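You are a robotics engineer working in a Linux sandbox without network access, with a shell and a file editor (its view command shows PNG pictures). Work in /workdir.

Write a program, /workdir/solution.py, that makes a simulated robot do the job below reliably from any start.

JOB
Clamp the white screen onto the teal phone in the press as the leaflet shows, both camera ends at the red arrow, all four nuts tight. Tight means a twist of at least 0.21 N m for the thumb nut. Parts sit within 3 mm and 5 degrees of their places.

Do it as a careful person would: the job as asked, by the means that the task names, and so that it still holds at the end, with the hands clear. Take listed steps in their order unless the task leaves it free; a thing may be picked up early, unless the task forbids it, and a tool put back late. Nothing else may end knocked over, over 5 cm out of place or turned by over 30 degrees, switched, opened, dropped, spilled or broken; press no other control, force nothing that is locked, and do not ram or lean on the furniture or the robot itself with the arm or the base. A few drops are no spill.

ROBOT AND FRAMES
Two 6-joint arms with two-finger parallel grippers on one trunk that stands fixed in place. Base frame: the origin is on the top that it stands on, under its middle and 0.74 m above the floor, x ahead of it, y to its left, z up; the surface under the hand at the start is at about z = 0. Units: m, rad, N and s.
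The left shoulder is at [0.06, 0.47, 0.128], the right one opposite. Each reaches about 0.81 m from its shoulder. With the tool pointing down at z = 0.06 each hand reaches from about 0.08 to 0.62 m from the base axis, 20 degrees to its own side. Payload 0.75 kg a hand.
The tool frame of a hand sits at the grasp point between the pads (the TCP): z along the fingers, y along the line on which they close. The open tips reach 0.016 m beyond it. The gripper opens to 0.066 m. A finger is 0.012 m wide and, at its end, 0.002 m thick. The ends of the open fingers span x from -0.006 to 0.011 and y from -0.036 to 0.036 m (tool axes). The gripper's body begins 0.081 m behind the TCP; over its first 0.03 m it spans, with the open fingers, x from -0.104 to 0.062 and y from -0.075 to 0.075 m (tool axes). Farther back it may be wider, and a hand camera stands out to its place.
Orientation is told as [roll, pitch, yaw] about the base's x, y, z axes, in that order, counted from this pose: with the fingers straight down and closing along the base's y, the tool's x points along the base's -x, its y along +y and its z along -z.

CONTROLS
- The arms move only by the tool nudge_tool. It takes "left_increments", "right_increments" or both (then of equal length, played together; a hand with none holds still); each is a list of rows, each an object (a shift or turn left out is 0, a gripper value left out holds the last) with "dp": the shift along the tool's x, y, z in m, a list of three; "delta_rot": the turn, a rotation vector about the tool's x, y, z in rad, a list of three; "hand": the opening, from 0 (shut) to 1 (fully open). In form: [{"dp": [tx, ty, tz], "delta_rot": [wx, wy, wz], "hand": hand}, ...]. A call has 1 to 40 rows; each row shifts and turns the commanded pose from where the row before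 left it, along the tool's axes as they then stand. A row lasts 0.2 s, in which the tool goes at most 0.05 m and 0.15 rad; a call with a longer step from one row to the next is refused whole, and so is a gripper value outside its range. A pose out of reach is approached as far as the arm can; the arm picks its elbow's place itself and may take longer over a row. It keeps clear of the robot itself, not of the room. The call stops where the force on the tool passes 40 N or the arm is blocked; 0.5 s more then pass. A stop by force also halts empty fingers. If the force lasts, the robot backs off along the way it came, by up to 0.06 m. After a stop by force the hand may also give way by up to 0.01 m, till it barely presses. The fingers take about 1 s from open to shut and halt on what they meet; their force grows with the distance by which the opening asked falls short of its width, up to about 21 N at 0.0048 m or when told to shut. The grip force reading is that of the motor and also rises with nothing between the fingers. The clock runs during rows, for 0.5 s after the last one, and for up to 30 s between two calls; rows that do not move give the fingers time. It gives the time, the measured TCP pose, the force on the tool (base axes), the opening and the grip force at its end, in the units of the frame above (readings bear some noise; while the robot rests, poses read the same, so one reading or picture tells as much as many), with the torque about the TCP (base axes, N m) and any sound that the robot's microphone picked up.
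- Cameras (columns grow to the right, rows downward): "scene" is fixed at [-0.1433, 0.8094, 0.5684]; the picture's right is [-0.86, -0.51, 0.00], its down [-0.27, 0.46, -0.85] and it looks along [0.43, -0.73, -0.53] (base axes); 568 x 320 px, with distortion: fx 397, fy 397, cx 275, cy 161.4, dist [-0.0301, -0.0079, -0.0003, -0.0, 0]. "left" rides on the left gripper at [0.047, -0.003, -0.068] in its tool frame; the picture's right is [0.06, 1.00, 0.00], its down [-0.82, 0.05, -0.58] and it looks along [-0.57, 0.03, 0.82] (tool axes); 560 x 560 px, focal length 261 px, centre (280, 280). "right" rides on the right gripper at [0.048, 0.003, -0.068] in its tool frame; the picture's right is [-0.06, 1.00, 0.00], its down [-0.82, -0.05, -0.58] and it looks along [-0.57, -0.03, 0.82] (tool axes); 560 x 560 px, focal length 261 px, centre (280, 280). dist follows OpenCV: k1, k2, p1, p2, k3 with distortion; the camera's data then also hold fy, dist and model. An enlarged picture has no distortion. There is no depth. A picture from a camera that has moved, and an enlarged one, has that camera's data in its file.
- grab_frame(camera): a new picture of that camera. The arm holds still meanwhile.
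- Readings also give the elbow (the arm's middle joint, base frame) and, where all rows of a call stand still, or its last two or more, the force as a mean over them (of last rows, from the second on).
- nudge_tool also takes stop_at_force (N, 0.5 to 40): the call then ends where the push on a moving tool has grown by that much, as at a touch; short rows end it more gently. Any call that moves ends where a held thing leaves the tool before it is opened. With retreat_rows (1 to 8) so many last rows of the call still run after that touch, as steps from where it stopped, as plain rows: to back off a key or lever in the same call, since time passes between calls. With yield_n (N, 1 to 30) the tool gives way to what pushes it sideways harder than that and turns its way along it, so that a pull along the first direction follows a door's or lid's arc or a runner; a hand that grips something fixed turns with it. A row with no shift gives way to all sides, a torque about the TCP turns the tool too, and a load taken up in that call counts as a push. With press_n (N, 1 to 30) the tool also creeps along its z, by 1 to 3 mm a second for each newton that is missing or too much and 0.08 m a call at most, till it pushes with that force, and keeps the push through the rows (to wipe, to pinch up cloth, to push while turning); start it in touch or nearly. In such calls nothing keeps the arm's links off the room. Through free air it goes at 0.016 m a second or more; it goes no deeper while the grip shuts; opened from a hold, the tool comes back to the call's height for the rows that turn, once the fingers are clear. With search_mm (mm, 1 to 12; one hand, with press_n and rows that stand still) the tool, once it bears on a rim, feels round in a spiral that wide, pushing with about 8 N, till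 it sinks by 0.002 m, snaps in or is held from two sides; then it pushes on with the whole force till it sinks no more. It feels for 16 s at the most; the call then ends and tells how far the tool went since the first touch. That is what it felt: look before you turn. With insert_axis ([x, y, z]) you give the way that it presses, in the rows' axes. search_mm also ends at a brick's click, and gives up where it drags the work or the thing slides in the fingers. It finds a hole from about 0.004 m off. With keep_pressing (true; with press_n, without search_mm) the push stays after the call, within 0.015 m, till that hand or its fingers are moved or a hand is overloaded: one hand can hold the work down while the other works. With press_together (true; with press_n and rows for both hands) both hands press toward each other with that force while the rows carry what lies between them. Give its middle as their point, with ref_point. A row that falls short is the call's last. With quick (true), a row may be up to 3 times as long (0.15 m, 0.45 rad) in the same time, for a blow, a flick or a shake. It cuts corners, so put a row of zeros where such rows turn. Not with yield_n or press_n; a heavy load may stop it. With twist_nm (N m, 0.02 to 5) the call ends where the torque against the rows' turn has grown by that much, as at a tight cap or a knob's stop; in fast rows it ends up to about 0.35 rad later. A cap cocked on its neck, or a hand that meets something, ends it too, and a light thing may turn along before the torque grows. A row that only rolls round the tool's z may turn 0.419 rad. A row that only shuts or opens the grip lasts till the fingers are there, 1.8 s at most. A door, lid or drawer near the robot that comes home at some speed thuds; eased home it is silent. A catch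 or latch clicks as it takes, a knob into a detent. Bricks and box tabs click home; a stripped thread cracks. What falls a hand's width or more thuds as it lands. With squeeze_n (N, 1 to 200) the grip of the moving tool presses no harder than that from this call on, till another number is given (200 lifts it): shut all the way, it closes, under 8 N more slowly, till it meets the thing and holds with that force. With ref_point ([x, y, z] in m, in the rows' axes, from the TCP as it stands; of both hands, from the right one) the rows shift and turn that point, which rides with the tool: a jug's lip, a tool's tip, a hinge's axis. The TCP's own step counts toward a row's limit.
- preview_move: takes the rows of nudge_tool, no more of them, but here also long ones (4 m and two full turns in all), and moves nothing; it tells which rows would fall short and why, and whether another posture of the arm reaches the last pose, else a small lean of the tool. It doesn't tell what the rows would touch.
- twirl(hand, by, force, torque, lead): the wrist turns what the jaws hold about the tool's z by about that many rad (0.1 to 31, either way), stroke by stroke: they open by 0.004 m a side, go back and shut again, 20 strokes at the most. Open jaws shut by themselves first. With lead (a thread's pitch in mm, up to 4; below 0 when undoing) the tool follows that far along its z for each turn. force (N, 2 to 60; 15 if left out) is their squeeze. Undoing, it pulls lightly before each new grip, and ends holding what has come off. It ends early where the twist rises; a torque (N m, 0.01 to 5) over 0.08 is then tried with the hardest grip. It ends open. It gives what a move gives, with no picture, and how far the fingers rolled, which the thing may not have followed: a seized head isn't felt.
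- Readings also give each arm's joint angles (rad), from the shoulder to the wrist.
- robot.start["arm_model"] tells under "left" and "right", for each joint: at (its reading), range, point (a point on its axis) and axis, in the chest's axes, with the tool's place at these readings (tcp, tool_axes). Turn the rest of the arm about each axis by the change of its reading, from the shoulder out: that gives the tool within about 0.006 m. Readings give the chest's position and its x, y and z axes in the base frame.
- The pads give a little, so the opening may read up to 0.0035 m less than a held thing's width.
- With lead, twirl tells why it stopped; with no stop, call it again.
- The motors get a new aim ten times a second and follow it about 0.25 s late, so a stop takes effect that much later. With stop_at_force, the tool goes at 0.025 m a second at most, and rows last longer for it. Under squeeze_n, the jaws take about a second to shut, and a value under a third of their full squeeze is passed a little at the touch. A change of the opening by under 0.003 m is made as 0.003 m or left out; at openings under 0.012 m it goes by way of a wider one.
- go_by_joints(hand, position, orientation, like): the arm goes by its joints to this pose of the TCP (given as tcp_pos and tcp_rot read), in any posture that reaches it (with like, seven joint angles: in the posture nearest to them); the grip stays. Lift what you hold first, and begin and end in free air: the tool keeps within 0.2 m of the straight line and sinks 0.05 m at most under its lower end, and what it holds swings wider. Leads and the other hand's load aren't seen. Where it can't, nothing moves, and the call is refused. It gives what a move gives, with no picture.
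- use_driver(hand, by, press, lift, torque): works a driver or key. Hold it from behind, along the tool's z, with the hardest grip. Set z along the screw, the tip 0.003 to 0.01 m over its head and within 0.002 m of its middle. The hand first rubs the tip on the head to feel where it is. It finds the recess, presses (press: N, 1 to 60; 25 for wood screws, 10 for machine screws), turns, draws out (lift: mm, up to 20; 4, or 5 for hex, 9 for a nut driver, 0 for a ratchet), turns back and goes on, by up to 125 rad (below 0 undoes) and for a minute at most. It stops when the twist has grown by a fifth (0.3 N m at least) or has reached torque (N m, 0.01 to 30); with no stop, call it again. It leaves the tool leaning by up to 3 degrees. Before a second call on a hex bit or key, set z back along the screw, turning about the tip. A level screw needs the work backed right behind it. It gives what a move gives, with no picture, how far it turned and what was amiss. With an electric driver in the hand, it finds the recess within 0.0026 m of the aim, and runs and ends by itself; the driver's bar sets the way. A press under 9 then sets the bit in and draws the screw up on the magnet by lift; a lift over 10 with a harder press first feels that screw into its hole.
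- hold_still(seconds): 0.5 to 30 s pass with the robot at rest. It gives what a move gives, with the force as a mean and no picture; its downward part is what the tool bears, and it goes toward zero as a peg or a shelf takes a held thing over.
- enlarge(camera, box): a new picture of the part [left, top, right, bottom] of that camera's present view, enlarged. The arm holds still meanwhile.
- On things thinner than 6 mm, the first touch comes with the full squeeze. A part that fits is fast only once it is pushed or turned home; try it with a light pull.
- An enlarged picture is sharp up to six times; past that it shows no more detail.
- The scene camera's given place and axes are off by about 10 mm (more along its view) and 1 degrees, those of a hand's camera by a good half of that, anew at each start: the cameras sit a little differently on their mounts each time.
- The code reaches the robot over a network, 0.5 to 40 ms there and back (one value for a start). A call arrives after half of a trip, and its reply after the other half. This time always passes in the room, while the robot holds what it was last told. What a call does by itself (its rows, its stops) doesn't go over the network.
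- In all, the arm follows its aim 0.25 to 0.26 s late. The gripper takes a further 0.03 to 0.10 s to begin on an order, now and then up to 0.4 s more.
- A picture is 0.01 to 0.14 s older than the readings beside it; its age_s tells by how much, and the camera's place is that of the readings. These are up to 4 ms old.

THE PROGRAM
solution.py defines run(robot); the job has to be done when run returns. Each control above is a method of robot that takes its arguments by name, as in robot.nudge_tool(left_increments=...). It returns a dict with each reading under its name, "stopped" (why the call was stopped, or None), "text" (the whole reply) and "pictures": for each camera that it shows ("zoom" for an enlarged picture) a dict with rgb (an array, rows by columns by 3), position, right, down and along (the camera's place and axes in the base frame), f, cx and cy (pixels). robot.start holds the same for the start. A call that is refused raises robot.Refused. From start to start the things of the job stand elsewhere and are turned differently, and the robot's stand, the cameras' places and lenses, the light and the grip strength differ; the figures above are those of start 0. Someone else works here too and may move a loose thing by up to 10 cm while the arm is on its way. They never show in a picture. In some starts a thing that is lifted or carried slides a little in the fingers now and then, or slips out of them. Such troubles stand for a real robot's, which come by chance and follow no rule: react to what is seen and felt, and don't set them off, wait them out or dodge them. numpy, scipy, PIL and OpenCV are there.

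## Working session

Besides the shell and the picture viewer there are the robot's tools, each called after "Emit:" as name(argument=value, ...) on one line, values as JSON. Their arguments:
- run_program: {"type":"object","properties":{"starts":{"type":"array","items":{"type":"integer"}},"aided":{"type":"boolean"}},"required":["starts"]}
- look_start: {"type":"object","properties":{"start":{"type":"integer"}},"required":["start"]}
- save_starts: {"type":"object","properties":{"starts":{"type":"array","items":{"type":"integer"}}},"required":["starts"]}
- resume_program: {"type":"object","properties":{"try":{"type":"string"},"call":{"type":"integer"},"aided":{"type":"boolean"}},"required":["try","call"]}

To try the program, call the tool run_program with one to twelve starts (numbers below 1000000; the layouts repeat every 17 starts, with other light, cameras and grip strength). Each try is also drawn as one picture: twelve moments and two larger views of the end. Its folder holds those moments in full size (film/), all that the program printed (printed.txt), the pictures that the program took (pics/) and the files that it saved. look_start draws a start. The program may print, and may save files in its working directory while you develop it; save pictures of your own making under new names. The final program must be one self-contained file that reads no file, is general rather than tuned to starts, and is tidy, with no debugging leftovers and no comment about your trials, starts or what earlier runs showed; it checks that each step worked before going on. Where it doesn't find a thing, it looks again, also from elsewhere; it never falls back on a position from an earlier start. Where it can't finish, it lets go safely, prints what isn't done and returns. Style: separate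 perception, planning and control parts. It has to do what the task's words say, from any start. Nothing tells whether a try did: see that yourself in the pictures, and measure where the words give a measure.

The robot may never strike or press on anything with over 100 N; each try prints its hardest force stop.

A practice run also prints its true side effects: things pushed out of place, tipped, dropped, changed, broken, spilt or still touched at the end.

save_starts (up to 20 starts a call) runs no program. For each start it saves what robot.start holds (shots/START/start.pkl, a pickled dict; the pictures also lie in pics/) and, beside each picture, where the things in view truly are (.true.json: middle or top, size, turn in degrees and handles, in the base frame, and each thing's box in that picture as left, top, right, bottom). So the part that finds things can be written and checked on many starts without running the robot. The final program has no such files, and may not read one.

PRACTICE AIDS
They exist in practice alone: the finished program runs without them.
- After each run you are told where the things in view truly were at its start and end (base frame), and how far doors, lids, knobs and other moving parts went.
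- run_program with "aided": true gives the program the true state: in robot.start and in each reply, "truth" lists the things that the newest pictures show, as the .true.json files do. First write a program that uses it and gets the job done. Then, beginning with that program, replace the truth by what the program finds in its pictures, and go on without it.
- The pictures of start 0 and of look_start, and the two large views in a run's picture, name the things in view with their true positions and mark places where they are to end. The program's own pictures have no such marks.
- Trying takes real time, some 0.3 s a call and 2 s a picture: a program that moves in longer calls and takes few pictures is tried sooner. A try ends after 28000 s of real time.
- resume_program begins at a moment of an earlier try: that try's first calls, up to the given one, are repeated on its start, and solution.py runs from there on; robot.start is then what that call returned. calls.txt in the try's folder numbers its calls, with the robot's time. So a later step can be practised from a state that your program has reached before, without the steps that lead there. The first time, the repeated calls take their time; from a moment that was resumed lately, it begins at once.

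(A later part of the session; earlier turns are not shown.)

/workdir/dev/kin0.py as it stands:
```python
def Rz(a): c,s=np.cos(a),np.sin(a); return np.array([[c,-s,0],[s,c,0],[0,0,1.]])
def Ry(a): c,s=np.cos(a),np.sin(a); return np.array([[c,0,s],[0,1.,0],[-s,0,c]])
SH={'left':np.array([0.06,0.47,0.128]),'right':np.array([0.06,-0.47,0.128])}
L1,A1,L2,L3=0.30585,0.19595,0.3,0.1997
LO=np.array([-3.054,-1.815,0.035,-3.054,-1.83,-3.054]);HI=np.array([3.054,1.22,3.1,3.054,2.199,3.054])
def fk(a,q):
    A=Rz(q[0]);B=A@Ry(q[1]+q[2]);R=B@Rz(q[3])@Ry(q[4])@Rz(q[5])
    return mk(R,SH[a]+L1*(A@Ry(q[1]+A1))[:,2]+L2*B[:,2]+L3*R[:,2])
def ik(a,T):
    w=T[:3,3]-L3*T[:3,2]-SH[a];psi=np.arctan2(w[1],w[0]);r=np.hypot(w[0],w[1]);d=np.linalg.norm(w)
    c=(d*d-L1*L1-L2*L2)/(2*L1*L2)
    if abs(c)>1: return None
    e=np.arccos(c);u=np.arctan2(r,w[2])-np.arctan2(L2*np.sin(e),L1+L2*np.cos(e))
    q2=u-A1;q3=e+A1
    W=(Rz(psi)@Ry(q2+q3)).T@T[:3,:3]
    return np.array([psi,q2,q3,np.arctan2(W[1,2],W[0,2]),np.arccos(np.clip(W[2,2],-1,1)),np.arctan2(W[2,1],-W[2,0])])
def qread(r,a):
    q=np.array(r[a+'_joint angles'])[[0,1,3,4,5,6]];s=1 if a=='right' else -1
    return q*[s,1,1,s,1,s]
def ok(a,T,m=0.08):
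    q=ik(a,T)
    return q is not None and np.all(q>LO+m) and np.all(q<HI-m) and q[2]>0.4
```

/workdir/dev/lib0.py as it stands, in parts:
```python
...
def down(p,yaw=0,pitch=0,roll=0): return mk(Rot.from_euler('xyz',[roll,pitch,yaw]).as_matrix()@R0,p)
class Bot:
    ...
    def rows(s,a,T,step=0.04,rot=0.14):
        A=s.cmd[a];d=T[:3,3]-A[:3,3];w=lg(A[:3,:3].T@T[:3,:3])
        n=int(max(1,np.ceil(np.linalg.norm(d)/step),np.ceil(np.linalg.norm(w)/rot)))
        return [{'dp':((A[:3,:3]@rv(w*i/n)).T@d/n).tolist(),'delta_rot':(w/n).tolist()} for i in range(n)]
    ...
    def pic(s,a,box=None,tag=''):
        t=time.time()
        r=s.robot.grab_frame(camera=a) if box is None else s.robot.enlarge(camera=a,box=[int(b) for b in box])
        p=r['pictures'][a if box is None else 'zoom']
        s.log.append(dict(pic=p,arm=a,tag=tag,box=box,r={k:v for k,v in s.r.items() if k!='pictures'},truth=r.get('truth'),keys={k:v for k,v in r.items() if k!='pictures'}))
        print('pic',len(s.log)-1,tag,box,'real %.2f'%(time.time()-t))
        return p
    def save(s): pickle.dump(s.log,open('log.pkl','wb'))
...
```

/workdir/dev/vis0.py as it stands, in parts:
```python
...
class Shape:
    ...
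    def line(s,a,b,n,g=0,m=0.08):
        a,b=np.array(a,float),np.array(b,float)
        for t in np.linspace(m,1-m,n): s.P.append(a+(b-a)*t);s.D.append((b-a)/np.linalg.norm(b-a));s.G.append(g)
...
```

```bash
mkdir -p /workdir/src && cd /workdir
cat > src/a_geometry.py <<'E'
"""Loads the screen press as its leaflet shows and tightens the four thumb nuts.

The file has five parts: geometry, the things of the job, perception, planning and control,
followed by the job itself. Lengths are in millimetres and angles in radians; a pose is a
4 x 4 matrix, and a twist is a shift followed by a rotation vector.
"""
import itertools
import time
from dataclasses import dataclass, field

import cv2
import numpy as np
from scipy.spatial import ConvexHull
from scipy.spatial.transform import Rotation

inv = np.linalg.inv
norm = np.linalg.norm


class Trouble(Exception):
    """A step did not work out."""


# ======================================================================================
# Geometry
# ======================================================================================

def rot_y(angle):
    c, s = np.cos(angle), np.sin(angle)
    return np.array([[c, 0, s], [0, 1, 0], [-s, 0, c]])


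def rot_z(angle):
    c, s = np.cos(angle), np.sin(angle)
    return np.array([[c, -s, 0], [s, c, 0], [0, 0, 1]])


def pose(position=(0, 0, 0), rotation=None):
    result = np.eye(4)
    result[:3, 3] = position
    if rotation is not None:
        result[:3, :3] = rotation
    return result


def level_pose(x, y, z=0.0, yaw=0.0):
    return pose((x, y, z), rot_z(yaw))


def from_twist(twist):
    return pose(twist[:3], cv2.Rodrigues(np.asarray(twist[3:], float))[0])


def to_twist(matrix):
    return np.r_[matrix[:3, 3], Rotation.from_matrix(matrix[:3, :3]).as_rotvec()]


def transform(matrix, points):
    return np.asarray(points) @ matrix[:3, :3].T + matrix[:3, 3]


def shifted(matrix, offset):
    return pose(matrix[:3, 3] + offset, matrix[:3, :3])


def raised(matrix, height):
    return shifted(matrix, (0, 0, height))


def yaw_of(matrix):
    return np.arctan2(matrix[1, 0], matrix[0, 0])


def tilt_of(matrix):
    return np.arccos(np.clip(matrix[2, 2], -1, 1))


def wrap(angle, period=2 * np.pi):
    return (angle + period / 2) % period - period / 2


def circle(radius, count, centre=(0, 0)):
    angles = np.arange(count) * 2 * np.pi / count
    return np.c_[np.cos(angles), np.sin(angles)] * radius + centre


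def rectangle(x0, x1, y0, y1):
    return np.array([[x1, y1], [x0, y1], [x0, y0], [x1, y0]], float)


def rounded_rectangle(half_x, half_y, radius):
    return np.array([[sx * (half_x - radius) + radius * np.cos(a),
                      sy * (half_y - radius) + radius * np.sin(a)]
                     for k, (sx, sy) in enumerate(CORNERS)
                     for a in np.linspace(k, k + 1, 4) * np.pi / 2])


CORNERS = ((1, 1), (-1, 1), (-1, -1), (1, -1))
FINGERS_DOWN = np.diag([-1.0, 1.0, -1.0])


def tool_axes(yaw, tilt=0.0):
    """The tool pointing down and facing `yaw`, with its tips swung ahead by `tilt`."""
    return rot_z(yaw) @ rot_y(-tilt) @ FINGERS_DOWN


class Linkage:
    """The nominal kinematics of one arm, with the elbow up and the wrist unflipped."""

    UPPER_ARM, ELBOW_BEND, FOREARM, HAND = 305.85, 0.19595, 300.0, 199.7
    LOW = np.array([-3.054, -1.815, 0.035, -3.054, -1.83, -3.054])
    HIGH = np.array([3.054, 1.22, 3.1, 3.054, 2.199, 3.054])

    def __init__(self, shoulder):
        self.shoulder = np.asarray(shoulder, float)

    def points(self, q):
        """The elbow, the wrist centre and the tool's pose."""
        waist = rot_z(q[0])
        forearm = waist @ rot_y(q[1] + q[2])
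        tool = forearm @ rot_z(q[3]) @ rot_y(q[4]) @ rot_z(q[5])
        elbow = self.shoulder + self.UPPER_ARM * (waist @ rot_y(q[1] + self.ELBOW_BEND))[:, 2]
        wrist = elbow + self.FOREARM * forearm[:, 2]
        return elbow, wrist, pose(wrist + self.HAND * tool[:, 2], tool)

    def forward(self, q):
        return self.points(q)[2]

    def inverse(self, tool):
        """The joint angles for a tool pose, or None when it is out of reach."""
        wrist = tool[:3, 3] - self.HAND * tool[:3, 2] - self.shoulder
        a, b = self.UPPER_ARM, self.FOREARM
        cosine = (wrist @ wrist - a * a - b * b) / (2 * a * b)
        if abs(cosine) > 1:
            return None
        bend = np.arccos(cosine)
        waist = np.arctan2(wrist[1], wrist[0])
        lean = (np.arctan2(np.hypot(*wrist[:2]), wrist[2])
                - np.arctan2(b * np.sin(bend), a + b * np.cos(bend)))
        rest = (rot_z(waist) @ rot_y(lean + bend)).T @ tool[:3, :3]
        return np.array([waist, lean - self.ELBOW_BEND, bend + self.ELBOW_BEND,
                         np.arctan2(rest[1, 2], rest[0, 2]), tilt_of(rest),
                         np.arctan2(rest[2, 1], -rest[2, 0])])

    def gravity_torques(self, q):
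        """What the arm's weight puts on the shoulder, elbow and two wrist joints, in N m."""
        elbow, wrist, tool = self.points(q)
        centres = np.array([0.3 * self.shoulder + 0.7 * elbow, 0.45 * elbow + 0.55 * wrist,
                            wrist + 90 * tool[:3, 2]])
        weights = np.outer([0.008, 0.008, 0.009], [0, 0, -1])
        forearm = rot_z(q[0]) @ rot_y(q[1] + q[2])
        joints = ((self.shoulder, forearm[:, 1], 0), (elbow, forearm[:, 1], 1),
                  (wrist, forearm[:, 2], 2), (wrist, (forearm @ rot_z(q[3]))[:, 1], 2))
        return np.array([np.cross(centres[k:] - point, weights[k:]).sum(0) @ axis
                         for point, axis, k in joints])
E
cat > dev/e7.py <<'E'
import io,contextlib
def run(robot):
    with contextlib.redirect_stdout(open('out.txt','w')):
        run2(robot)
def run2(robot):
    b=Bot(robot)
    def goj(a,q):
        q0=ik(a,b.cmd[a]);n=int(np.ceil(max(abs(q-q0).max()/0.07,1)));rows=[]
        for i in range(1,n+1):
            T=fk(a,q0+(q-q0)*i/n);rows+=b.rows(a,T,0.045);b.cmd[a]=T
        rows+=[{}]*2
        while rows: b.r=robot.nudge_tool(**{a+'_increments':rows[:40]});rows=rows[40:];print(a,[l for l in b.r['text'].split('\n') if 'reach' in l],b.r['stopped'])
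    def view(a,psi,r,z,tilt,q6=0):
        s=1 if a=='right' else -1;psi=np.radians(psi)*s
        return ik(a,down(SH[a]*[1,1,0]+[r*np.cos(psi),r*np.sin(psi),z],psi+q6,-np.radians(tilt)))
    goj('left',view('left',-5,.25,.22,0))
    for a in('right','left'):
        for v in((50,.38,.25,0),(85,.33,.25,-10),(70,.16,.22,-20),(10,.16,.22,-20),(15,.36,.25,-5)):
            goj(a,view(a,*v));b.pic(a,tag='survey')
        goj(a,view(a,-5,.25,.22,0))
    b.log.append(robot.start);b.save()
E
cat dev/lib0.py dev/kin0.py dev/e7.py > solution.py; python -c "import solution"; echo ok
```

```text
ok
```

```bash
cd /workdir; sed -i 's/(85,.33,.25,-10)/(78,.33,.25,-10)/' dev/e7.py; cat dev/lib0.py dev/kin0.py dev/e7.py > solution.py; python -c "import solution"; echo ok
```

```text
ok
```

Emit:
run_program(starts=[100,101,102,103,104,105,106,107], aided=true)

```text
start 100: the program ran to its end; ended at 40 s after 23 calls; force stops 0; side effects: none; picture: runs/014_start100/film.png
truly, at the start (base frame, m): press base middle [0.321, 0.048, 0.028], turned 80.0 degrees; silicone pad middle [0.231, 0.273, 0.013], turned -93.0 degrees; teal phone body middle [0.24, 0.423, 0.014], turned -93.0 degrees; screen bezel middle [0.319, 0.268, 0.012], turned -93.0 degrees; white touch screen middle [0.328, 0.418, 0.012], turned -93.0 degrees; yellow cushion middle [0.407, 0.263, 0.014], turned -93.0 degrees; corner block middle [0.079, 0.123, 0.012], turned -52.0 degrees; spacer sleeve middle [0.212, -0.064, 0.011], turned -147.0 degrees; corner block middle [0.29, -0.322, 0.012], turned -51.0 degrees; spacer sleeve middle [0.122, -0.129, 0.011], turned 124.0 degrees; corner block middle [0.119, 0.031, 0.012], turned 94.0 degrees; spacer sleeve middle [0.212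, 0.093, 0.011], turned 37.0 degrees; corner block middle [0.113, -0.059, 0.012], turned 122.0 degrees; spacer sleeve middle [0.291, -0.199, 0.011], turned -46.0 degrees; pressure plate middle [0.452, -0.282, 0.02], turned 60.0 degrees; thumb nut middle [0.39, -0.121, 0.008], turned 60.0 degrees
truly, at the end (base frame, m): press base middle [0.321, 0.048, 0.028], turned 80.0 degrees; silicone pad middle [0.231, 0.273, 0.013], turned -93.0 degrees; teal phone body middle [0.24, 0.423, 0.014], turned -93.0 degrees; screen bezel middle [0.319, 0.268, 0.012], turned -93.0 degrees; white touch screen middle [0.328, 0.418, 0.012], turned -93.0 degrees; yellow cushion middle [0.407, 0.263, 0.014], turned -93.0 degrees; corner block middle [0.079, 0.123, 0.012], turned -52.0 degrees; spacer sleeve middle [0.212, -0.064, 0.011], turned -147.0 degrees; corner block middle [0.29, -0.322, 0.012], turned -51.0 degrees; spacer sleeve middle [0.122, -0.129, 0.011], turned 124.0 degrees; corner block middle [0.119, 0.031, 0.012], turned 94.0 degrees; spacer sleeve middle [0.212, 0.093, 0.011], turned 37.0 degrees; corner block middle [0.113, -0.059, 0.012], turned 122.0 degrees; pressure plate middle [0.452, -0.282, 0.02], turned 60.0 degrees; thumb nut middle [0.39, -0.121, 0.008], turned 60.0 degrees; thumb nut middle [0.23, -0.132, 0.008], turned 122.0 degrees

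start 101: the program ran to its end; ended at 41 s after 23 calls; force stops 0; side effects: none; picture: runs/014_start101/film.png
truly, at the start (base frame, m): press base middle [0.398, 0.0, 0.028], turned -2.0 degrees; silicone pad middle [0.252, 0.345, 0.013], turned -98.0 degrees; teal phone body middle [0.273, 0.494, 0.014], turned -98.0 degrees; screen bezel middle [0.339, 0.333, 0.012], turned -98.0 degrees; white touch screen middle [0.36, 0.481, 0.012], turned -98.0 degrees; yellow cushion middle [0.426, 0.32, 0.014], turned -98.0 degrees; corner block middle [0.336, 0.103, 0.012], turned -42.0 degrees; spacer sleeve middle [0.132, -0.268, 0.011], turned 81.0 degrees; corner block middle [0.337, -0.227, 0.012], turned 103.0 degrees; spacer sleeve middle [0.219, 0.207, 0.011], turned 8.0 degrees; corner block middle [0.274, 0.156, 0.012], turned 2.0 degrees; spacer sleeve middle [0.335, -0.144, 0.011], turned 178.0 degrees; corner block middle [0.169, 0.025, 0.012], turned -87.0 degrees; spacer sleeve middle [0.107, -0.126, 0.011], turned -142.0 degrees; pressure plate middle [0.441, -0.249, 0.02], turned -87.0 degrees; thumb nut middle [0.187, 0.088, 0.008], turned 163.0 degrees
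truly, at the end (base frame, m): press base middle [0.398, 0.0, 0.028], turned -2.0 degrees; silicone pad middle [0.252, 0.345, 0.013], turned -98.0 degrees; teal phone body middle [0.273, 0.494, 0.014], turned -98.0 degrees; screen bezel middle [0.339, 0.333, 0.012], turned -98.0 degrees; white touch screen middle [0.36, 0.481, 0.012], turned -98.0 degrees; yellow cushion middle [0.426, 0.32, 0.014], turned -98.0 degrees; corner block middle [0.336, 0.103, 0.012], turned -42.0 degrees; spacer sleeve middle [0.132, -0.268, 0.011], turned 81.0 degrees; corner block middle [0.337, -0.227, 0.012], turned 103.0 degrees; spacer sleeve middle [0.219, 0.207, 0.011], turned 8.0 degrees; corner block middle [0.274, 0.156, 0.012], turned 2.0 degrees; spacer sleeve middle [0.335, -0.144, 0.011], turned 178.0 degrees; corner block middle [0.169, 0.025, 0.012], turned -87.0 degrees; spacer sleeve middle [0.107, -0.126, 0.011], turned -142.0 degrees; pressure plate middle [0.441, -0.249, 0.02], turned -87.0 degrees; thumb nut middle [0.187, 0.088, 0.008], turned 163.0 degrees

start 102: the program ran to its end; ended at 41 s after 23 calls; force stops 0; side effects: none; picture: runs/014_start102/film.png
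truly, at the start (base frame, m): press base middle [0.401, 0.031, 0.028], turned -96.0 degrees; silicone pad middle [0.24, 0.275, 0.013], turned -96.0 degrees; teal phone body middle [0.257, 0.424, 0.014], turned -96.0 degrees; screen bezel middle [0.328, 0.266, 0.012], turned -96.0 degrees; white touch screen middle [0.344, 0.415, 0.012], turned -96.0 degrees; yellow cushion middle [0.415, 0.256, 0.014], turned -96.0 degrees; corner block middle [0.221, 0.083, 0.012], turned -145.0 degrees; spacer sleeve middle [0.272, 0.035, 0.011], turned -32.0 degrees; corner block middle [0.426, -0.139, 0.012], turned 0.0 degrees; spacer sleeve middle [0.383, -0.117, 0.011], turned 126.0 degrees; corner block middle [0.192, -0.291, 0.012], turned 167.0 degrees; spacer sleeve middle [0.474, -0.109, 0.011], turned 94.0 degrees; corner block middle [0.301, -0.121, 0.012], turned -76.0 degrees; spacer sleeve middle [0.273, -0.19, 0.011], turned -159.0 degrees; pressure plate middle [0.512, -0.318, 0.02], turned 25.0 degrees; thumb nut middle [0.192, -0.071, 0.008], turned 17.0 degrees
truly, at the end (base frame, m): press base middle [0.401, 0.031, 0.028], turned -96.0 degrees; silicone pad middle [0.24, 0.275, 0.013], turned -96.0 degrees; teal phone body middle [0.257, 0.424, 0.014], turned -96.0 degrees; screen bezel middle [0.328, 0.266, 0.012], turned -96.0 degrees; white touch screen middle [0.344, 0.415, 0.012], turned -96.0 degrees; yellow cushion middle [0.415, 0.256, 0.014], turned -96.0 degrees; corner block middle [0.221, 0.083, 0.012], turned -145.0 degrees; spacer sleeve middle [0.272, 0.035, 0.011], turned -32.0 degrees; corner block middle [0.426, -0.139, 0.012], turned 0.0 degrees; spacer sleeve middle [0.383, -0.117, 0.011], turned 126.0 degrees; corner block middle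 [0.192, -0.291, 0.012], turned 167.0 degrees; spacer sleeve middle [0.474, -0.109, 0.011], turned 94.0 degrees; corner block middle [0.301, -0.121, 0.012], turned -76.0 degrees; spacer sleeve middle [0.273, -0.19, 0.011], turned -159.0 degrees; pressure plate middle [0.512, -0.318, 0.02], turned 25.0 degrees; thumb nut middle [0.192, -0.071, 0.008], turned 17.0 degrees

start 103: the program ran to its end; ended at 40 s after 23 calls; force stops 0; side effects: none; picture: runs/014_start103/film.png
truly, at the start (base frame, m): press base middle [0.295, -0.046, 0.028], turned 107.0 degrees; silicone pad middle [0.222, 0.226, 0.013], turned -97.0 degrees; teal phone body middle [0.24, 0.375, 0.014], turned -97.0 degrees; screen bezel middle [0.309, 0.215, 0.012], turned -97.0 degrees; white touch screen middle [0.328, 0.364, 0.012], turned -97.0 degrees; yellow cushion middle [0.396, 0.204, 0.014], turned -97.0 degrees; corner block middle [0.524, -0.48, 0.012], turned -55.0 degrees; spacer sleeve middle [0.182, -0.388, 0.011], turned 82.0 degrees; corner block middle [0.134, -0.023, 0.012], turned -109.0 degrees; spacer sleeve middle [0.434, -0.097, 0.011], turned -72.0 degrees; corner block middle [0.374, -0.345, 0.012], turned -140.0 degrees; spacer sleeve middle [0.113, -0.135, 0.011], turned 120.0 degrees; corner block middle [0.377, -0.444, 0.012], turned -166.0 degrees; spacer sleeve middle [0.085, -0.089, 0.011], turned -34.0 degrees; pressure plate middle [0.47, -0.29, 0.02], turned -90.0 degrees; thumb nut middle [0.299, -0.238, 0.008], turned -53.0 degrees
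truly, at the end (base frame, m): press base middle [0.295, -0.046, 0.028], turned 107.0 degrees; silicone pad middle [0.222, 0.226, 0.013], turned -97.0 degrees; teal phone body middle [0.24, 0.375, 0.014], turned -97.0 degrees; screen bezel middle [0.309, 0.215, 0.012], turned -97.0 degrees; white touch screen middle [0.328, 0.364, 0.012], turned -97.0 degrees; yellow cushion middle [0.396, 0.204, 0.014], turned -97.0 degrees; corner block middle [0.524, -0.48, 0.012], turned -55.0 degrees; spacer sleeve middle [0.182, -0.388, 0.011], turned 82.0 degrees; corner block middle [0.134, -0.023, 0.012], turned -109.0 degrees; spacer sleeve middle [0.434, -0.097, 0.011], turned -72.0 degrees; corner block middle [0.374, -0.345, 0.012], turned -140.0 degrees; spacer sleeve middle [0.113, -0.135, 0.011], turned 120.0 degrees; corner block middle [0.377, -0.444, 0.012], turned -166.0 degrees; spacer sleeve middle [0.085, -0.089, 0.011], turned -34.0 degrees; pressure plate middle [0.47, -0.29, 0.02], turned -90.0 degrees; thumb nut middle [0.299, -0.238, 0.008], turned -53.0 degrees

start 104: the program ran to its end; ended at 41 s after 23 calls; force stops 0; side effects: none; picture: runs/014_start104/film.png
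truly, at the start (base frame, m): press base middle [0.365, -0.02, 0.028], turned -90.0 degrees; silicone pad middle [0.211, 0.208, 0.013], turned -93.0 degrees; teal phone body middle [0.218, 0.357, 0.014], turned -93.0 degrees; screen bezel middle [0.299, 0.203, 0.012], turned -93.0 degrees; white touch screen middle [0.306, 0.353, 0.012], turned -93.0 degrees; yellow cushion middle [0.387, 0.199, 0.014], turned -93.0 degrees; corner block middle [0.477, -0.011, 0.012], turned -9.0 degrees; corner block middle [0.232, -0.017, 0.012], turned -152.0 degrees; spacer sleeve middle [0.242, 0.057, 0.011], turned 7.0 degrees; corner block middle [0.165, -0.067, 0.012], turned -104.0 degrees; spacer sleeve middle [0.265, -0.396, 0.011], turned 160.0 degrees; corner block middle [0.196, -0.197, 0.012], turned 12.0 degrees; spacer sleeve middle [0.394, -0.452, 0.011], turned -56.0 degrees; pressure plate middle [0.455, -0.275, 0.02], turned -87.0 degrees; thumb nut middle [0.24, -0.07, 0.008], turned -76.0 degrees; thumb nut middle [0.288, -0.263, 0.008], turned 139.0 degrees
truly, at the end (base frame, m): press base middle [0.365, -0.02, 0.028], turned -90.0 degrees; silicone pad middle [0.211, 0.208, 0.013], turned -93.0 degrees; teal phone body middle [0.218, 0.357, 0.014], turned -93.0 degrees; screen bezel middle [0.299, 0.203, 0.012], turned -93.0 degrees; white touch screen middle [0.306, 0.353, 0.012], turned -93.0 degrees; yellow cushion middle [0.387, 0.199, 0.014], turned -93.0 degrees; corner block middle [0.477, -0.011, 0.012], turned -9.0 degrees; corner block middle [0.232, -0.017, 0.012], turned -152.0 degrees; spacer sleeve middle [0.242, 0.057, 0.011], turned 7.0 degrees; corner block middle [0.165, -0.067, 0.012], turned -104.0 degrees; spacer sleeve middle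 [0.265, -0.396, 0.011], turned 160.0 degrees; corner block middle [0.196, -0.197, 0.012], turned 12.0 degrees; spacer sleeve middle [0.394, -0.452, 0.011], turned -56.0 degrees; pressure plate middle [0.455, -0.275, 0.02], turned -87.0 degrees; thumb nut middle [0.24, -0.07, 0.008], turned -76.0 degrees; thumb nut middle [0.288, -0.263, 0.008], turned 139.0 degrees

start 105: the program ran to its end; ended at 42 s after 23 calls; force stops 0; side effects: none; picture: runs/014_start105/film.png
truly, at the start (base frame, m): press base middle [0.302, -0.053, 0.028], turned 134.0 degrees; silicone pad middle [0.252, 0.213, 0.013], turned -100.0 degrees; teal phone body middle [0.277, 0.361, 0.014], turned -100.0 degrees; screen bezel middle [0.339, 0.199, 0.012], turned -100.0 degrees; white touch screen middle [0.364, 0.347, 0.012], turned -100.0 degrees; yellow cushion middle [0.426, 0.184, 0.014], turned -100.0 degrees; corner block middle [0.1, -0.259, 0.012], turned -119.0 degrees; spacer sleeve middle [0.385, -0.303, 0.011], turned -112.0 degrees; corner block middle [0.426, -0.312, 0.012], turned 1.0 degrees; spacer sleeve middle [0.3, -0.282, 0.011], turned 57.0 degrees; corner block middle [0.41, -0.368, 0.012], turned -121.0 degrees; spacer sleeve middle [0.482, 0.057, 0.011], turned -82.0 degrees; corner block middle [0.249, -0.325, 0.012], turned -172.0 degrees; spacer sleeve middle [0.042, -0.219, 0.011], turned -114.0 degrees; pressure plate middle [0.566, -0.399, 0.02], turned 125.0 degrees; thumb nut middle [0.33, -0.206, 0.008], turned 7.0 degrees
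truly, at the end (base frame, m): press base middle [0.302, -0.053, 0.028], turned 134.0 degrees; silicone pad middle [0.252, 0.213, 0.013], turned -100.0 degrees; teal phone body middle [0.277, 0.361, 0.014], turned -100.0 degrees; screen bezel middle [0.339, 0.199, 0.012], turned -100.0 degrees; white touch screen middle [0.364, 0.347, 0.012], turned -100.0 degrees; yellow cushion middle [0.426, 0.184, 0.014], turned -100.0 degrees; corner block middle [0.1, -0.259, 0.012], turned -119.0 degrees; spacer sleeve middle [0.385, -0.303, 0.011], turned -112.0 degrees; corner block middle [0.426, -0.312, 0.012], turned 1.0 degrees; spacer sleeve middle [0.3, -0.282, 0.011], turned 57.0 degrees; corner block middle [0.41, -0.368, 0.012], turned -121.0 degrees; spacer sleeve middle [0.482, 0.057, 0.011], turned -82.0 degrees; corner block middle [0.249, -0.325, 0.012], turned -172.0 degrees; spacer sleeve middle [0.042, -0.219, 0.011], turned -114.0 degrees; pressure plate middle [0.566, -0.399, 0.02], turned 125.0 degrees; thumb nut middle [0.33, -0.206, 0.008], turned 7.0 degrees

start 106: the program ran to its end; ended at 41 s after 23 calls; force stops 0; side effects: none; picture: runs/014_start106/film.png
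truly, at the start (base frame, m): press base middle [0.392, -0.068, 0.028], turned -90.0 degrees; silicone pad middle [0.246, 0.187, 0.013], turned -72.0 degrees; teal phone body middle [0.199, 0.329, 0.014], turned -72.0 degrees; screen bezel middle [0.33, 0.214, 0.012], turned -72.0 degrees; white touch screen middle [0.282, 0.357, 0.012], turned -72.0 degrees; yellow cushion middle [0.413, 0.242, 0.014], turned -72.0 degrees; corner block middle [0.324, -0.223, 0.012], turned -76.0 degrees; spacer sleeve middle [0.255, -0.037, 0.011], turned 167.0 degrees; corner block middle [0.274, -0.14, 0.012], turned 147.0 degrees; spacer sleeve middle [0.274, 0.053, 0.011], turned -44.0 degrees; corner block middle [0.367, -0.315, 0.012], turned -164.0 degrees; spacer sleeve middle [0.445, -0.428, 0.011], turned 164.0 degrees; corner block middle [0.273, -0.206, 0.012], turned -7.0 degrees; spacer sleeve middle [0.38, -0.248, 0.011], turned -65.0 degrees; pressure plate middle [0.47, -0.29, 0.02], turned -90.0 degrees; thumb nut middle [0.283, -0.091, 0.008], turned 99.0 degrees
truly, at the end (base frame, m): press base middle [0.392, -0.068, 0.028], turned -90.0 degrees; silicone pad middle [0.246, 0.187, 0.013], turned -72.0 degrees; teal phone body middle [0.199, 0.329, 0.014], turned -72.0 degrees; screen bezel middle [0.33, 0.214, 0.012], turned -72.0 degrees; white touch screen middle [0.282, 0.357, 0.012], turned -72.0 degrees; yellow cushion middle [0.413, 0.242, 0.014], turned -72.0 degrees; corner block middle [0.324, -0.223, 0.012], turned -76.0 degrees; spacer sleeve middle [0.255, -0.037, 0.011], turned 167.0 degrees; corner block middle [0.274, -0.14, 0.012], turned 147.0 degrees; spacer sleeve middle [0.274, 0.053, 0.011], turned -44.0 degrees; corner block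 middle [0.367, -0.315, 0.012], turned -164.0 degrees; spacer sleeve middle [0.445, -0.428, 0.011], turned 164.0 degrees; corner block middle [0.273, -0.206, 0.012], turned -7.0 degrees; spacer sleeve middle [0.38, -0.248, 0.011], turned -65.0 degrees; pressure plate middle [0.47, -0.29, 0.02], turned -90.0 degrees; thumb nut middle [0.283, -0.091, 0.008], turned 99.0 degrees

start 107: the program ran to its end; ended at 40 s after 23 calls; force stops 0; side effects: none; picture: runs/014_start107/film.png
truly, at the start (base frame, m): press base middle [0.256, -0.012, 0.028], turned -165.0 degrees; silicone pad middle [0.285, 0.18, 0.013], turned -84.0 degrees; teal phone body middle [0.271, 0.329, 0.014], turned -84.0 degrees; screen bezel middle [0.373, 0.188, 0.012], turned -84.0 degrees; white touch screen middle [0.359, 0.338, 0.012], turned -84.0 degrees; yellow cushion middle [0.461, 0.197, 0.014], turned -84.0 degrees; corner block middle [0.243, -0.341, 0.012], turned 142.0 degrees; spacer sleeve middle [0.177, -0.265, 0.011], turned 175.0 degrees; corner block middle [0.113, -0.216, 0.012], turned 76.0 degrees; spacer sleeve middle [0.48, 0.07, 0.011], turned -4.0 degrees; corner block middle [0.273, -0.256, 0.012], turned 102.0 degrees; spacer sleeve middle [0.251, -0.168, 0.011], turned -73.0 degrees; corner block middle [0.448, -0.151, 0.012], turned -81.0 degrees; spacer sleeve middle [0.338, -0.463, 0.011], turned 159.0 degrees; pressure plate middle [0.512, -0.38, 0.02], turned -3.0 degrees; thumb nut middle [0.409, -0.024, 0.008], turned 145.0 degrees
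truly, at the end (base frame, m): press base middle [0.256, -0.012, 0.028], turned -165.0 degrees; silicone pad middle [0.285, 0.18, 0.013], turned -84.0 degrees; teal phone body middle [0.271, 0.329, 0.014], turned -84.0 degrees; screen bezel middle [0.373, 0.188, 0.012], turned -84.0 degrees; white touch screen middle [0.359, 0.338, 0.012], turned -84.0 degrees; yellow cushion middle [0.461, 0.197, 0.014], turned -84.0 degrees; corner block middle [0.243, -0.341, 0.012], turned 142.0 degrees; spacer sleeve middle [0.177, -0.265, 0.011], turned 175.0 degrees; corner block middle [0.113, -0.216, 0.012], turned 76.0 degrees; spacer sleeve middle [0.48, 0.07, 0.011], turned -4.0 degrees; corner block middle [0.273, -0.256, 0.012], turned 102.0 degrees; spacer sleeve middle [0.251, -0.168, 0.011], turned -73.0 degrees; corner block middle [0.448, -0.151, 0.012], turned -81.0 degrees; spacer sleeve middle [0.338, -0.463, 0.011], turned 159.0 degrees; pressure plate middle [0.512, -0.38, 0.02], turned -3.0 degrees; thumb nut middle [0.409, -0.024, 0.008], turned 145.0 degrees
```

```bash
cd /workdir; cat > tmp/m.py <<'E'
import pickle,sys,numpy as np,cv2
from PIL import Image
log=pickle.load(open(sys.argv[1]+'/log.pkl','rb'))
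idx=[int(a) for a in sys.argv[4:]]; nc=int(sys.argv[2]);S=int(sys.argv[3])
ims=[]
for i in idx:
    im=cv2.resize(np.ascontiguousarray(log[i]['pic']['rgb'][::-1,::-1]),(S,S),interpolation=cv2.INTER_AREA)
    cv2.putText(im,str(i),(5,25),0,0.8,(255,0,0),2); ims.append(im)
while len(ims)%nc: ims.append(ims[0]*0)
Image.fromarray(np.vstack([np.hstack(ims[i:i+nc]) for i in range(0,len(ims),nc)])).save('/workdir/tmp/a.png')
E
python tmp/m.py runs/014_start100 5 380 0 1 2 3 4 5 6 7 8 9
```

```text
(no output)
```

View /workdir/tmp/a.png

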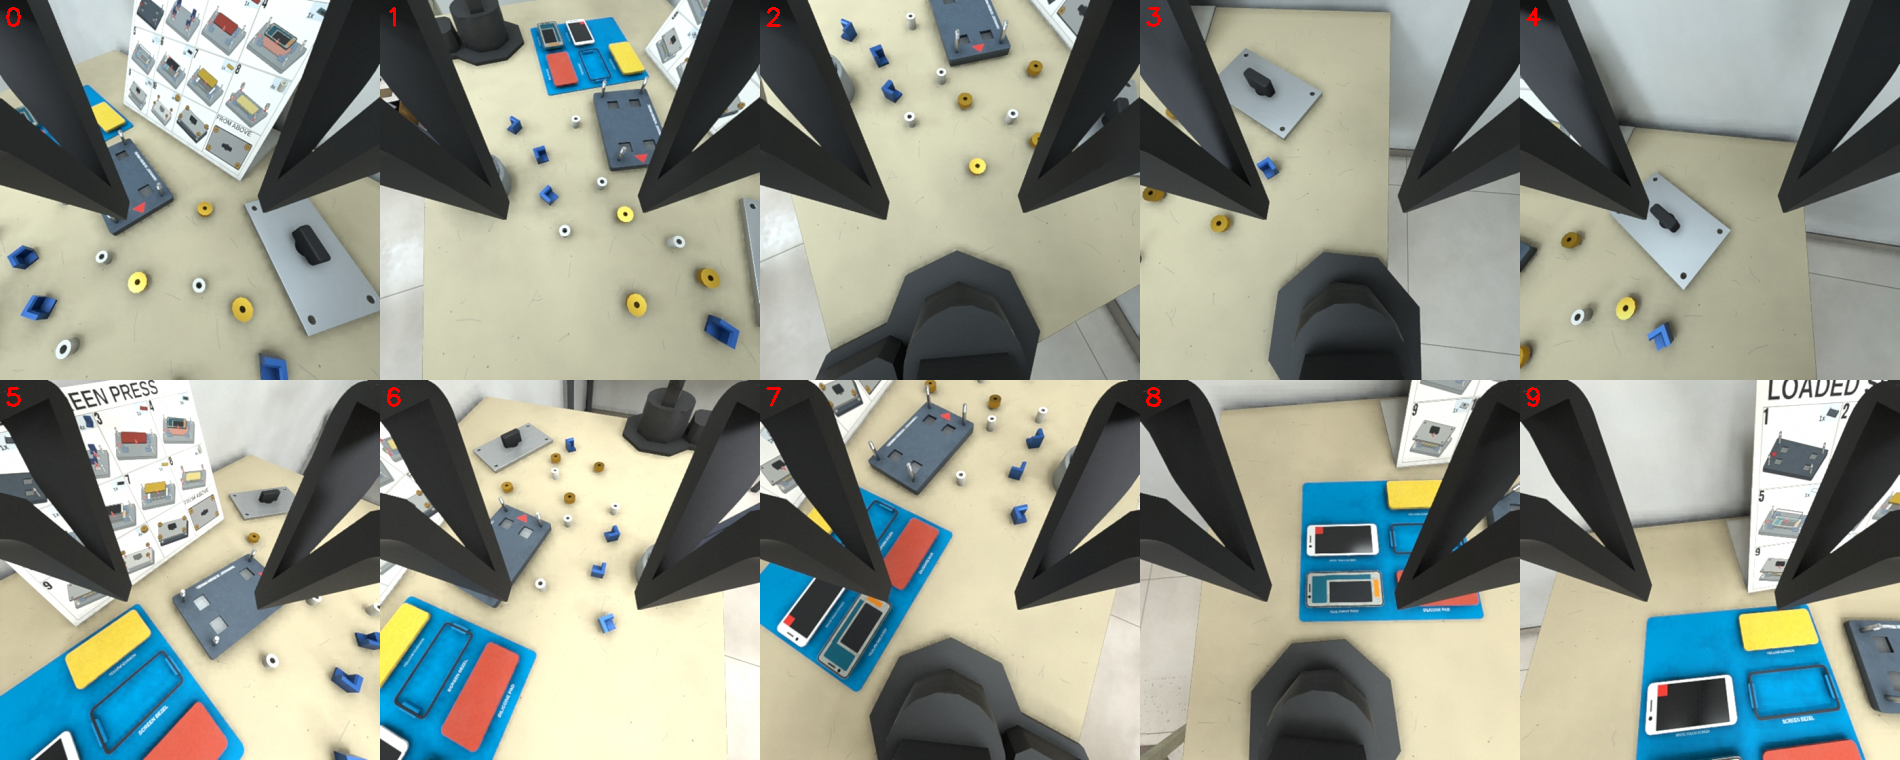

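```bash
cd /workdir; python - <<'E'
import pickle,numpy as np,cv2
from PIL import Image
ims=[]
for i in(0,6):
  for s in range(101,108):
    log=pickle.load(open(f'runs/014_start{s}/log.pkl','rb'))
    ims.append(cv2.resize(np.ascontiguousarray(log[i]['pic']['rgb'][::-1,::-1]),(280,280),interpolation=cv2.INTER_AREA))
Image.fromarray(np.vstack([np.hstack(ims[:7]),np.hstack(ims[7:])])).save('tmp/a.png')
def table(rgb):
    x=rgb.reshape(-1,3).astype(float)+1;u=np.log(x[:,0]/x[:,1]);v=np.log(x[:,2]/x[:,1]);k=(x[:,1]>70)&(abs(u-.07)<.15)&(abs(v+.27)<.12);return np.median(x[k],0).astype(int).tolist()
for s in range(100,108):
    log=pickle.load(open(f'runs/014_start{s}/log.pkl','rb'));print(s,[table(l['pic']['rgb'][:250]) for l in log[:10:2]+[log[1],log[9]]])
for s in range(17):
    S=pickle.load(open(f'shots/{s}/start.pkl','rb'));print(s,[table(S['pictures'][a]['rgb'][:250]) for a in('left','right')],end='; ')
E
```

```text
100 [[167, 166, 142], [169, 169, 144], [165, 164, 141], [256, 255, 216], [233, 223, 187], [174, 174, 149], [217, 207, 173]]
101 [[166, 163, 140], [172, 170, 146], [159, 157, 135], [218, 204, 173], [220, 206, 175], [149, 147, 124], [192, 179, 150]]
102 [[191, 187, 154], [188, 184, 151], [170, 167, 136], [210, 202, 171], [200, 193, 163], [201, 197, 162], [197, 189, 158]]
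103 [[164, 157, 134], [151, 144, 123], [153, 146, 125], [153, 147, 115], [92, 91, 78], [150, 143, 122], [153, 150, 118]]
104 [[173, 161, 129], [172, 160, 127], [150, 139, 109], [184, 173, 140], [183, 171, 138], [181, 168, 135], [152, 141, 111]]
105 [[189, 176, 136], [182, 170, 131], [186, 172, 131], [174, 160, 126], [155, 142, 112], [182, 170, 132], [143, 131, 101]]
106 [[187, 176, 142], [171, 160, 127], [167, 157, 124], [193, 184, 153], [178, 170, 140], [192, 180, 146], [156, 149, 120]]
107 [[185, 173, 143], [172, 160, 131], [163, 152, 125], [202, 187, 157], [212, 196, 164], [189, 177, 146], [160, 147, 120]]
0 [[172, 159, 130], [137, 128, 103]]; 1 [[162, 157, 132], [197, 173, 135]]; 2 [[151, 146, 121], [151, 146, 119]]; 3 [[161, 151, 124], [167, 157, 128]]; 4 [[138, 138, 116], [138, 132, 108]]; 5 [[147, 137, 117], [179, 169, 144]]; 6 [[182, 169, 138], [179, 161, 131]]; 7 [[158, 144, 120], [175, 161, 134]]; 8 [[175, 163, 127], [180, 167, 133]]; 9 [[157, 142, 114], [142, 131, 107]]; 10 [[164, 159, 130], [197, 183, 152]]; 11 [[138, 131, 106], [182, 171, 136]]; 12 [[209, 194, 151], [201, 186, 147]]; 13 [[152, 141, 121], [129, 132, 112]]; 14 [[223, 206, 167], [162, 151, 123]]; 15 [[154, 151, 127], [161, 152, 128]]; 16 [[183, 165, 131], [177, 167, 138]]; 
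```

View /workdir/tmp/a.png

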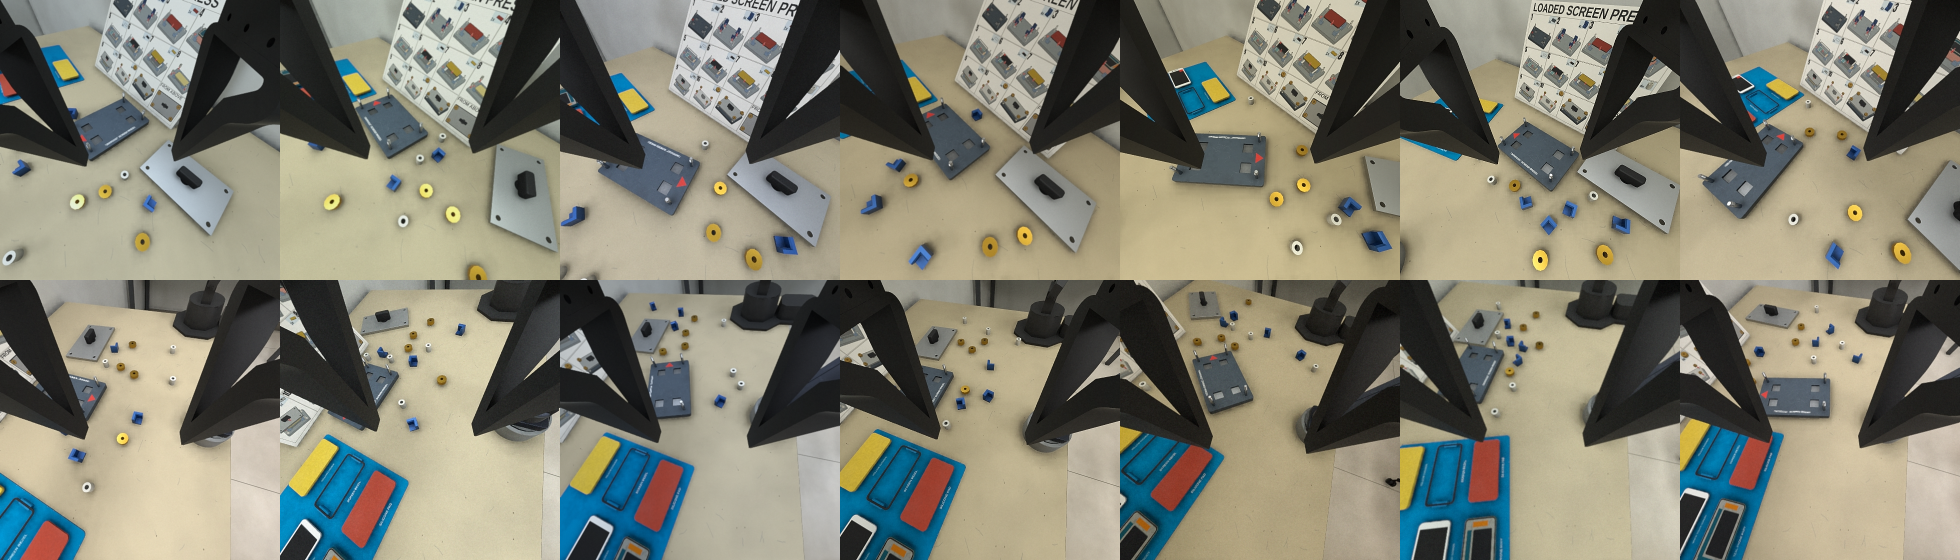

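```bash
cd /workdir; cat > tmp/c1.py <<'E'
import pickle,numpy as np,cv2
from PIL import Image
np.set_printoptions(precision=2,suppress=True,linewidth=160)
def feats(rgb):
    x=np.log(cv2.GaussianBlur(rgb.astype(np.float32),(0,0),0.8)+8);return np.dstack([x[...,0]-x[...,1],x[...,2]-x[...,1],x[...,1]])
def ref(p,F):
    v,u=np.mgrid[4:560:8,4:560:8];d=((u-p['cx'])/p['f'])[...,None]*p['right']+((v-p['cy'])/p['f'])[...,None]*p['down']+p['along']
    X=p['position']-d*(p['position'][2]/np.minimum(d[...,2:],-1e-3));f=F[4::8,4::8]
    k=(X[...,0]>0)&(X[...,0]<.5)&(abs(X[...,1])<.52)&(f[...,2]>np.log(90))&(abs(f[...,0]-.05)<.2)&(abs(f[...,1]+.2)<.22)
    return np.median(f[k],0)
H1=np.zeros((400,600));H2=np.zeros((400,600));refs=[]
for s in range(100,108):
    log=pickle.load(open(f'runs/014_start{s}/log.pkl','rb'));R=[]
    for l in log[:10]:
        F=feats(l['pic']['rgb']);r=ref(l['pic'],F);R.append(r);f=(F-r).reshape(-1,3)
        H1+=np.histogram2d(f[:,1],f[:,0],(400,600),((-1.6,1.4),(-3,1.5)))[0];H2+=np.histogram2d(f[:,1],f[:,2],(400,600),((-1.6,1.4),(-3,1.5)))[0]
    R=np.array(R);print(s,R[:5].mean(0),R[:5].std(0),R[5:].mean(0),R[5:].std(0))
im=np.hstack([np.log(H1+1),np.log(H2+1)]);im=cv2.applyColorMap((im/im.max()*255).astype(np.uint8),cv2.COLORMAP_TURBO)[...,::-1].copy()
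for o in(0,600):
    for t in np.arange(-3,1.6,.5): x=int(o+(t+3)/4.5*600);cv2.line(im,(x,390),(x,400),(255,255,255));cv2.putText(im,'%.1f'%t,(x-10,385),0,.4,(255,255,255))
    for t in np.arange(-1.5,1.5,.5): y=int((t+1.6)/3*400);cv2.line(im,(o,y),(o+8,y),(255,255,255));cv2.putText(im,'%.1f'%t,(o+10,y+4),0,.4,(255,255,255))
Image.fromarray(cv2.resize(im,None,fx=1.4,fy=1.4)).save('tmp/a.png')
log=pickle.load(open('runs/006_start9/log.pkl','rb'))
for i in(0,2,10,12,21,23):
    if log[i]['box'] is None: i+=1
    b=log[i]['box'];print(log[i-1]['pic']['rgb'][b[1]:b[3],b[0]:b[2]].mean((0,1)),log[i]['pic']['rgb'].mean((0,1)))
print(pickle.load(open(f'runs/014_start100/log.pkl','rb'))[0]['truth'][:2])
E
python tmp/c1.py
```

```text
100 [ 0.   -0.14  5.29] [0.   0.   0.05] [ 0.04 -0.17  5.44] [0.01 0.   0.06]
101 [ 0.01 -0.13  5.25] [0.   0.   0.06] [ 0.06 -0.16  5.31] [0.   0.   0.05]
102 [ 0.02 -0.19  5.26] [0.   0.   0.05] [ 0.04 -0.16  5.28] [0.   0.   0.05]
103 [ 0.04 -0.13  5.14] [0.   0.   0.05] [ 0.02 -0.11  5.18] [0.   0.01 0.06]
104 [ 0.07 -0.21  5.09] [0.   0.   0.05] [ 0.07 -0.21  5.09] [0.   0.01 0.07]
105 [ 0.07 -0.25  5.18] [0.   0.   0.04] [ 0.08 -0.24  5.05] [0.   0.01 0.06]
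106 [ 0.06 -0.21  5.2 ] [0.   0.   0.06] [ 0.05 -0.19  5.16] [0.   0.01 0.06]
107 [ 0.06 -0.19  5.18] [0.   0.   0.04] [ 0.07 -0.18  5.22] [0.   0.01 0.09]
[131.42 121.3  101.32] [112.39 103.28  85.25]
[105.55  97.08  80.55] [110.59 101.58  83.74]
[116.18 105.22  84.43] [106.95  96.38  77.24]
[100.82  91.26  73.27] [102.26  92.25  74.15]
[90.04 85.49 76.29] [85.97 81.58 72.57]
[93.76 88.97 79.37] [97.38 92.38 82.28]
[{'name': 'press base', 'centre': [0.321, 0.048, 0.028], 'size': [0.204, 0.128, 0.056], 'yaw': 80.0, 'tilt': 0, 'foot_top_z': [0.0, 0.056]}, {'name': 'silicone pad', 'centre': [0.231, 0.273, 0.013], 'size': [0.124, 0.058, 0.004], 'yaw': -93.0, 'tilt': 0, 'foot_top_z': [0.011, 0.015]}]
```

View /workdir/tmp/a.png

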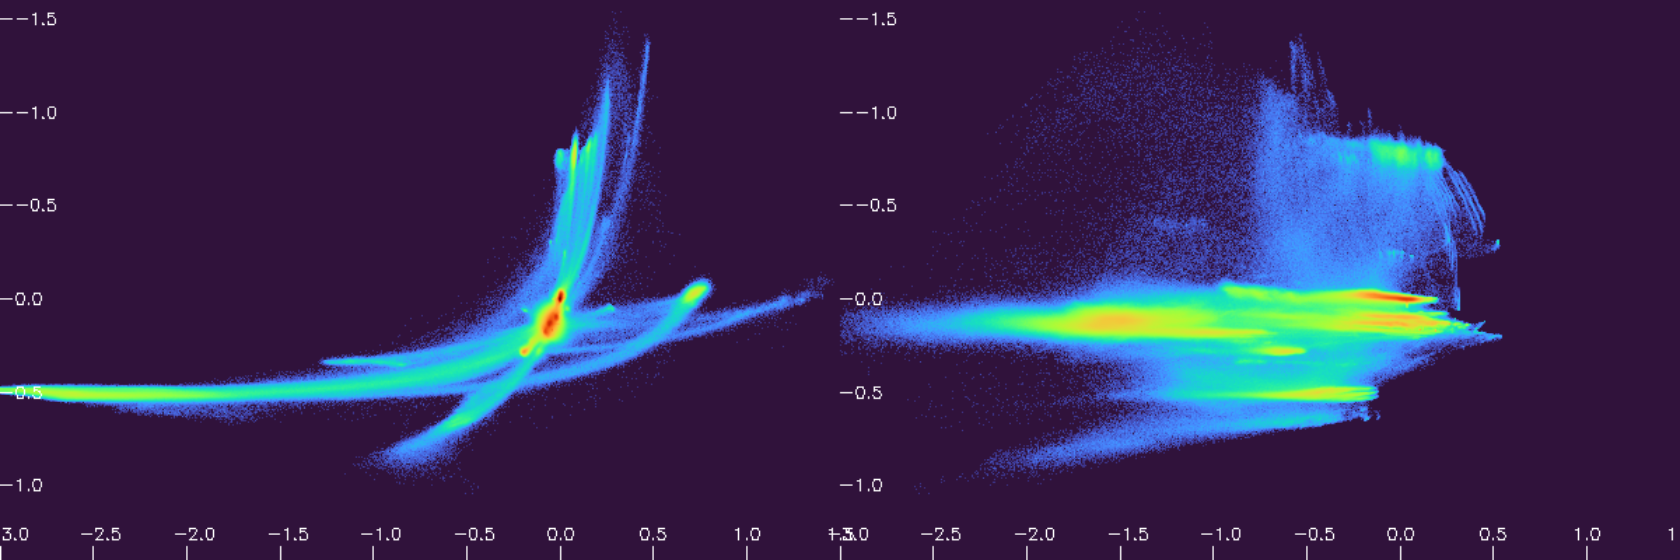

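```bash
cd /workdir; python - <<'E'
import json,glob,pickle
seen={}
for f in sorted(glob.glob('shots/*/pics/*.true.json')):
    d=json.load(open(f));d=d if isinstance(d,list) else d.get('things',d)
    for t in d:
        k=t['name']
        if k not in seen or 'leaf' in k or 'card' in k or 'instr' in k:
            if (k,str(t.get('centre'))) not in seen: print(f.split('/')[1],{a:b for a,b in t.items() if a!='box'})
            seen[k]=1;seen[(k,str(t.get('centre')))]=1
E
python tmp/m.py runs/006_start9 4 400 20 21 22 23
```

```text
0 {'name': 'press base', 'centre': [0.401, 0.031, 0.028], 'size': [0.204, 0.128, 0.056], 'yaw': -96.0, 'tilt': 0, 'foot_top_z': [0.0, 0.056]}
0 {'name': 'silicone pad', 'centre': [0.24, 0.275, 0.013], 'size': [0.124, 0.058, 0.004], 'yaw': -96.0, 'tilt': 0, 'foot_top_z': [0.011, 0.015]}
0 {'name': 'teal phone body', 'centre': [0.257, 0.424, 0.014], 'size': [0.124, 0.058, 0.006], 'yaw': -96.0, 'tilt': 0, 'foot_top_z': [0.011, 0.018]}
0 {'name': 'screen bezel', 'centre': [0.328, 0.266, 0.012], 'size': [0.124, 0.058, 0.002], 'yaw': -96.0, 'tilt': 0, 'foot_top_z': [0.011, 0.013]}
0 {'name': 'white touch screen', 'centre': [0.344, 0.415, 0.012], 'size': [0.124, 0.058, 0.003], 'yaw': -96.0, 'tilt': 0, 'foot_top_z': [0.011, 0.014]}
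0 {'name': 'yellow cushion', 'centre': [0.415, 0.256, 0.014], 'size': [0.124, 0.058, 0.006], 'yaw': -96.0, 'tilt': 0, 'foot_top_z': [0.011, 0.017]}
0 {'name': 'corner block', 'centre': [0.221, 0.083, 0.012], 'size': [0.024, 0.024, 0.024], 'yaw': -145.0, 'tilt': 0, 'foot_top_z': [0.0, 0.024]}
0 {'name': 'spacer sleeve', 'centre': [0.272, 0.035, 0.011], 'size': [0.018, 0.018, 0.021], 'yaw': -32.0, 'tilt': 0, 'foot_top_z': [0.0, 0.021]}
0 {'name': 'pressure plate', 'centre': [0.512, -0.318, 0.02], 'size': [0.2, 0.12, 0.04], 'yaw': 25.0, 'tilt': 0, 'foot_top_z': [0.0, 0.04]}
0 {'name': 'thumb nut', 'centre': [0.192, -0.071, 0.008], 'size': [0.028, 0.028, 0.015], 'yaw': 17.0, 'tilt': 0, 'foot_top_z': [0.0, 0.015]}
```

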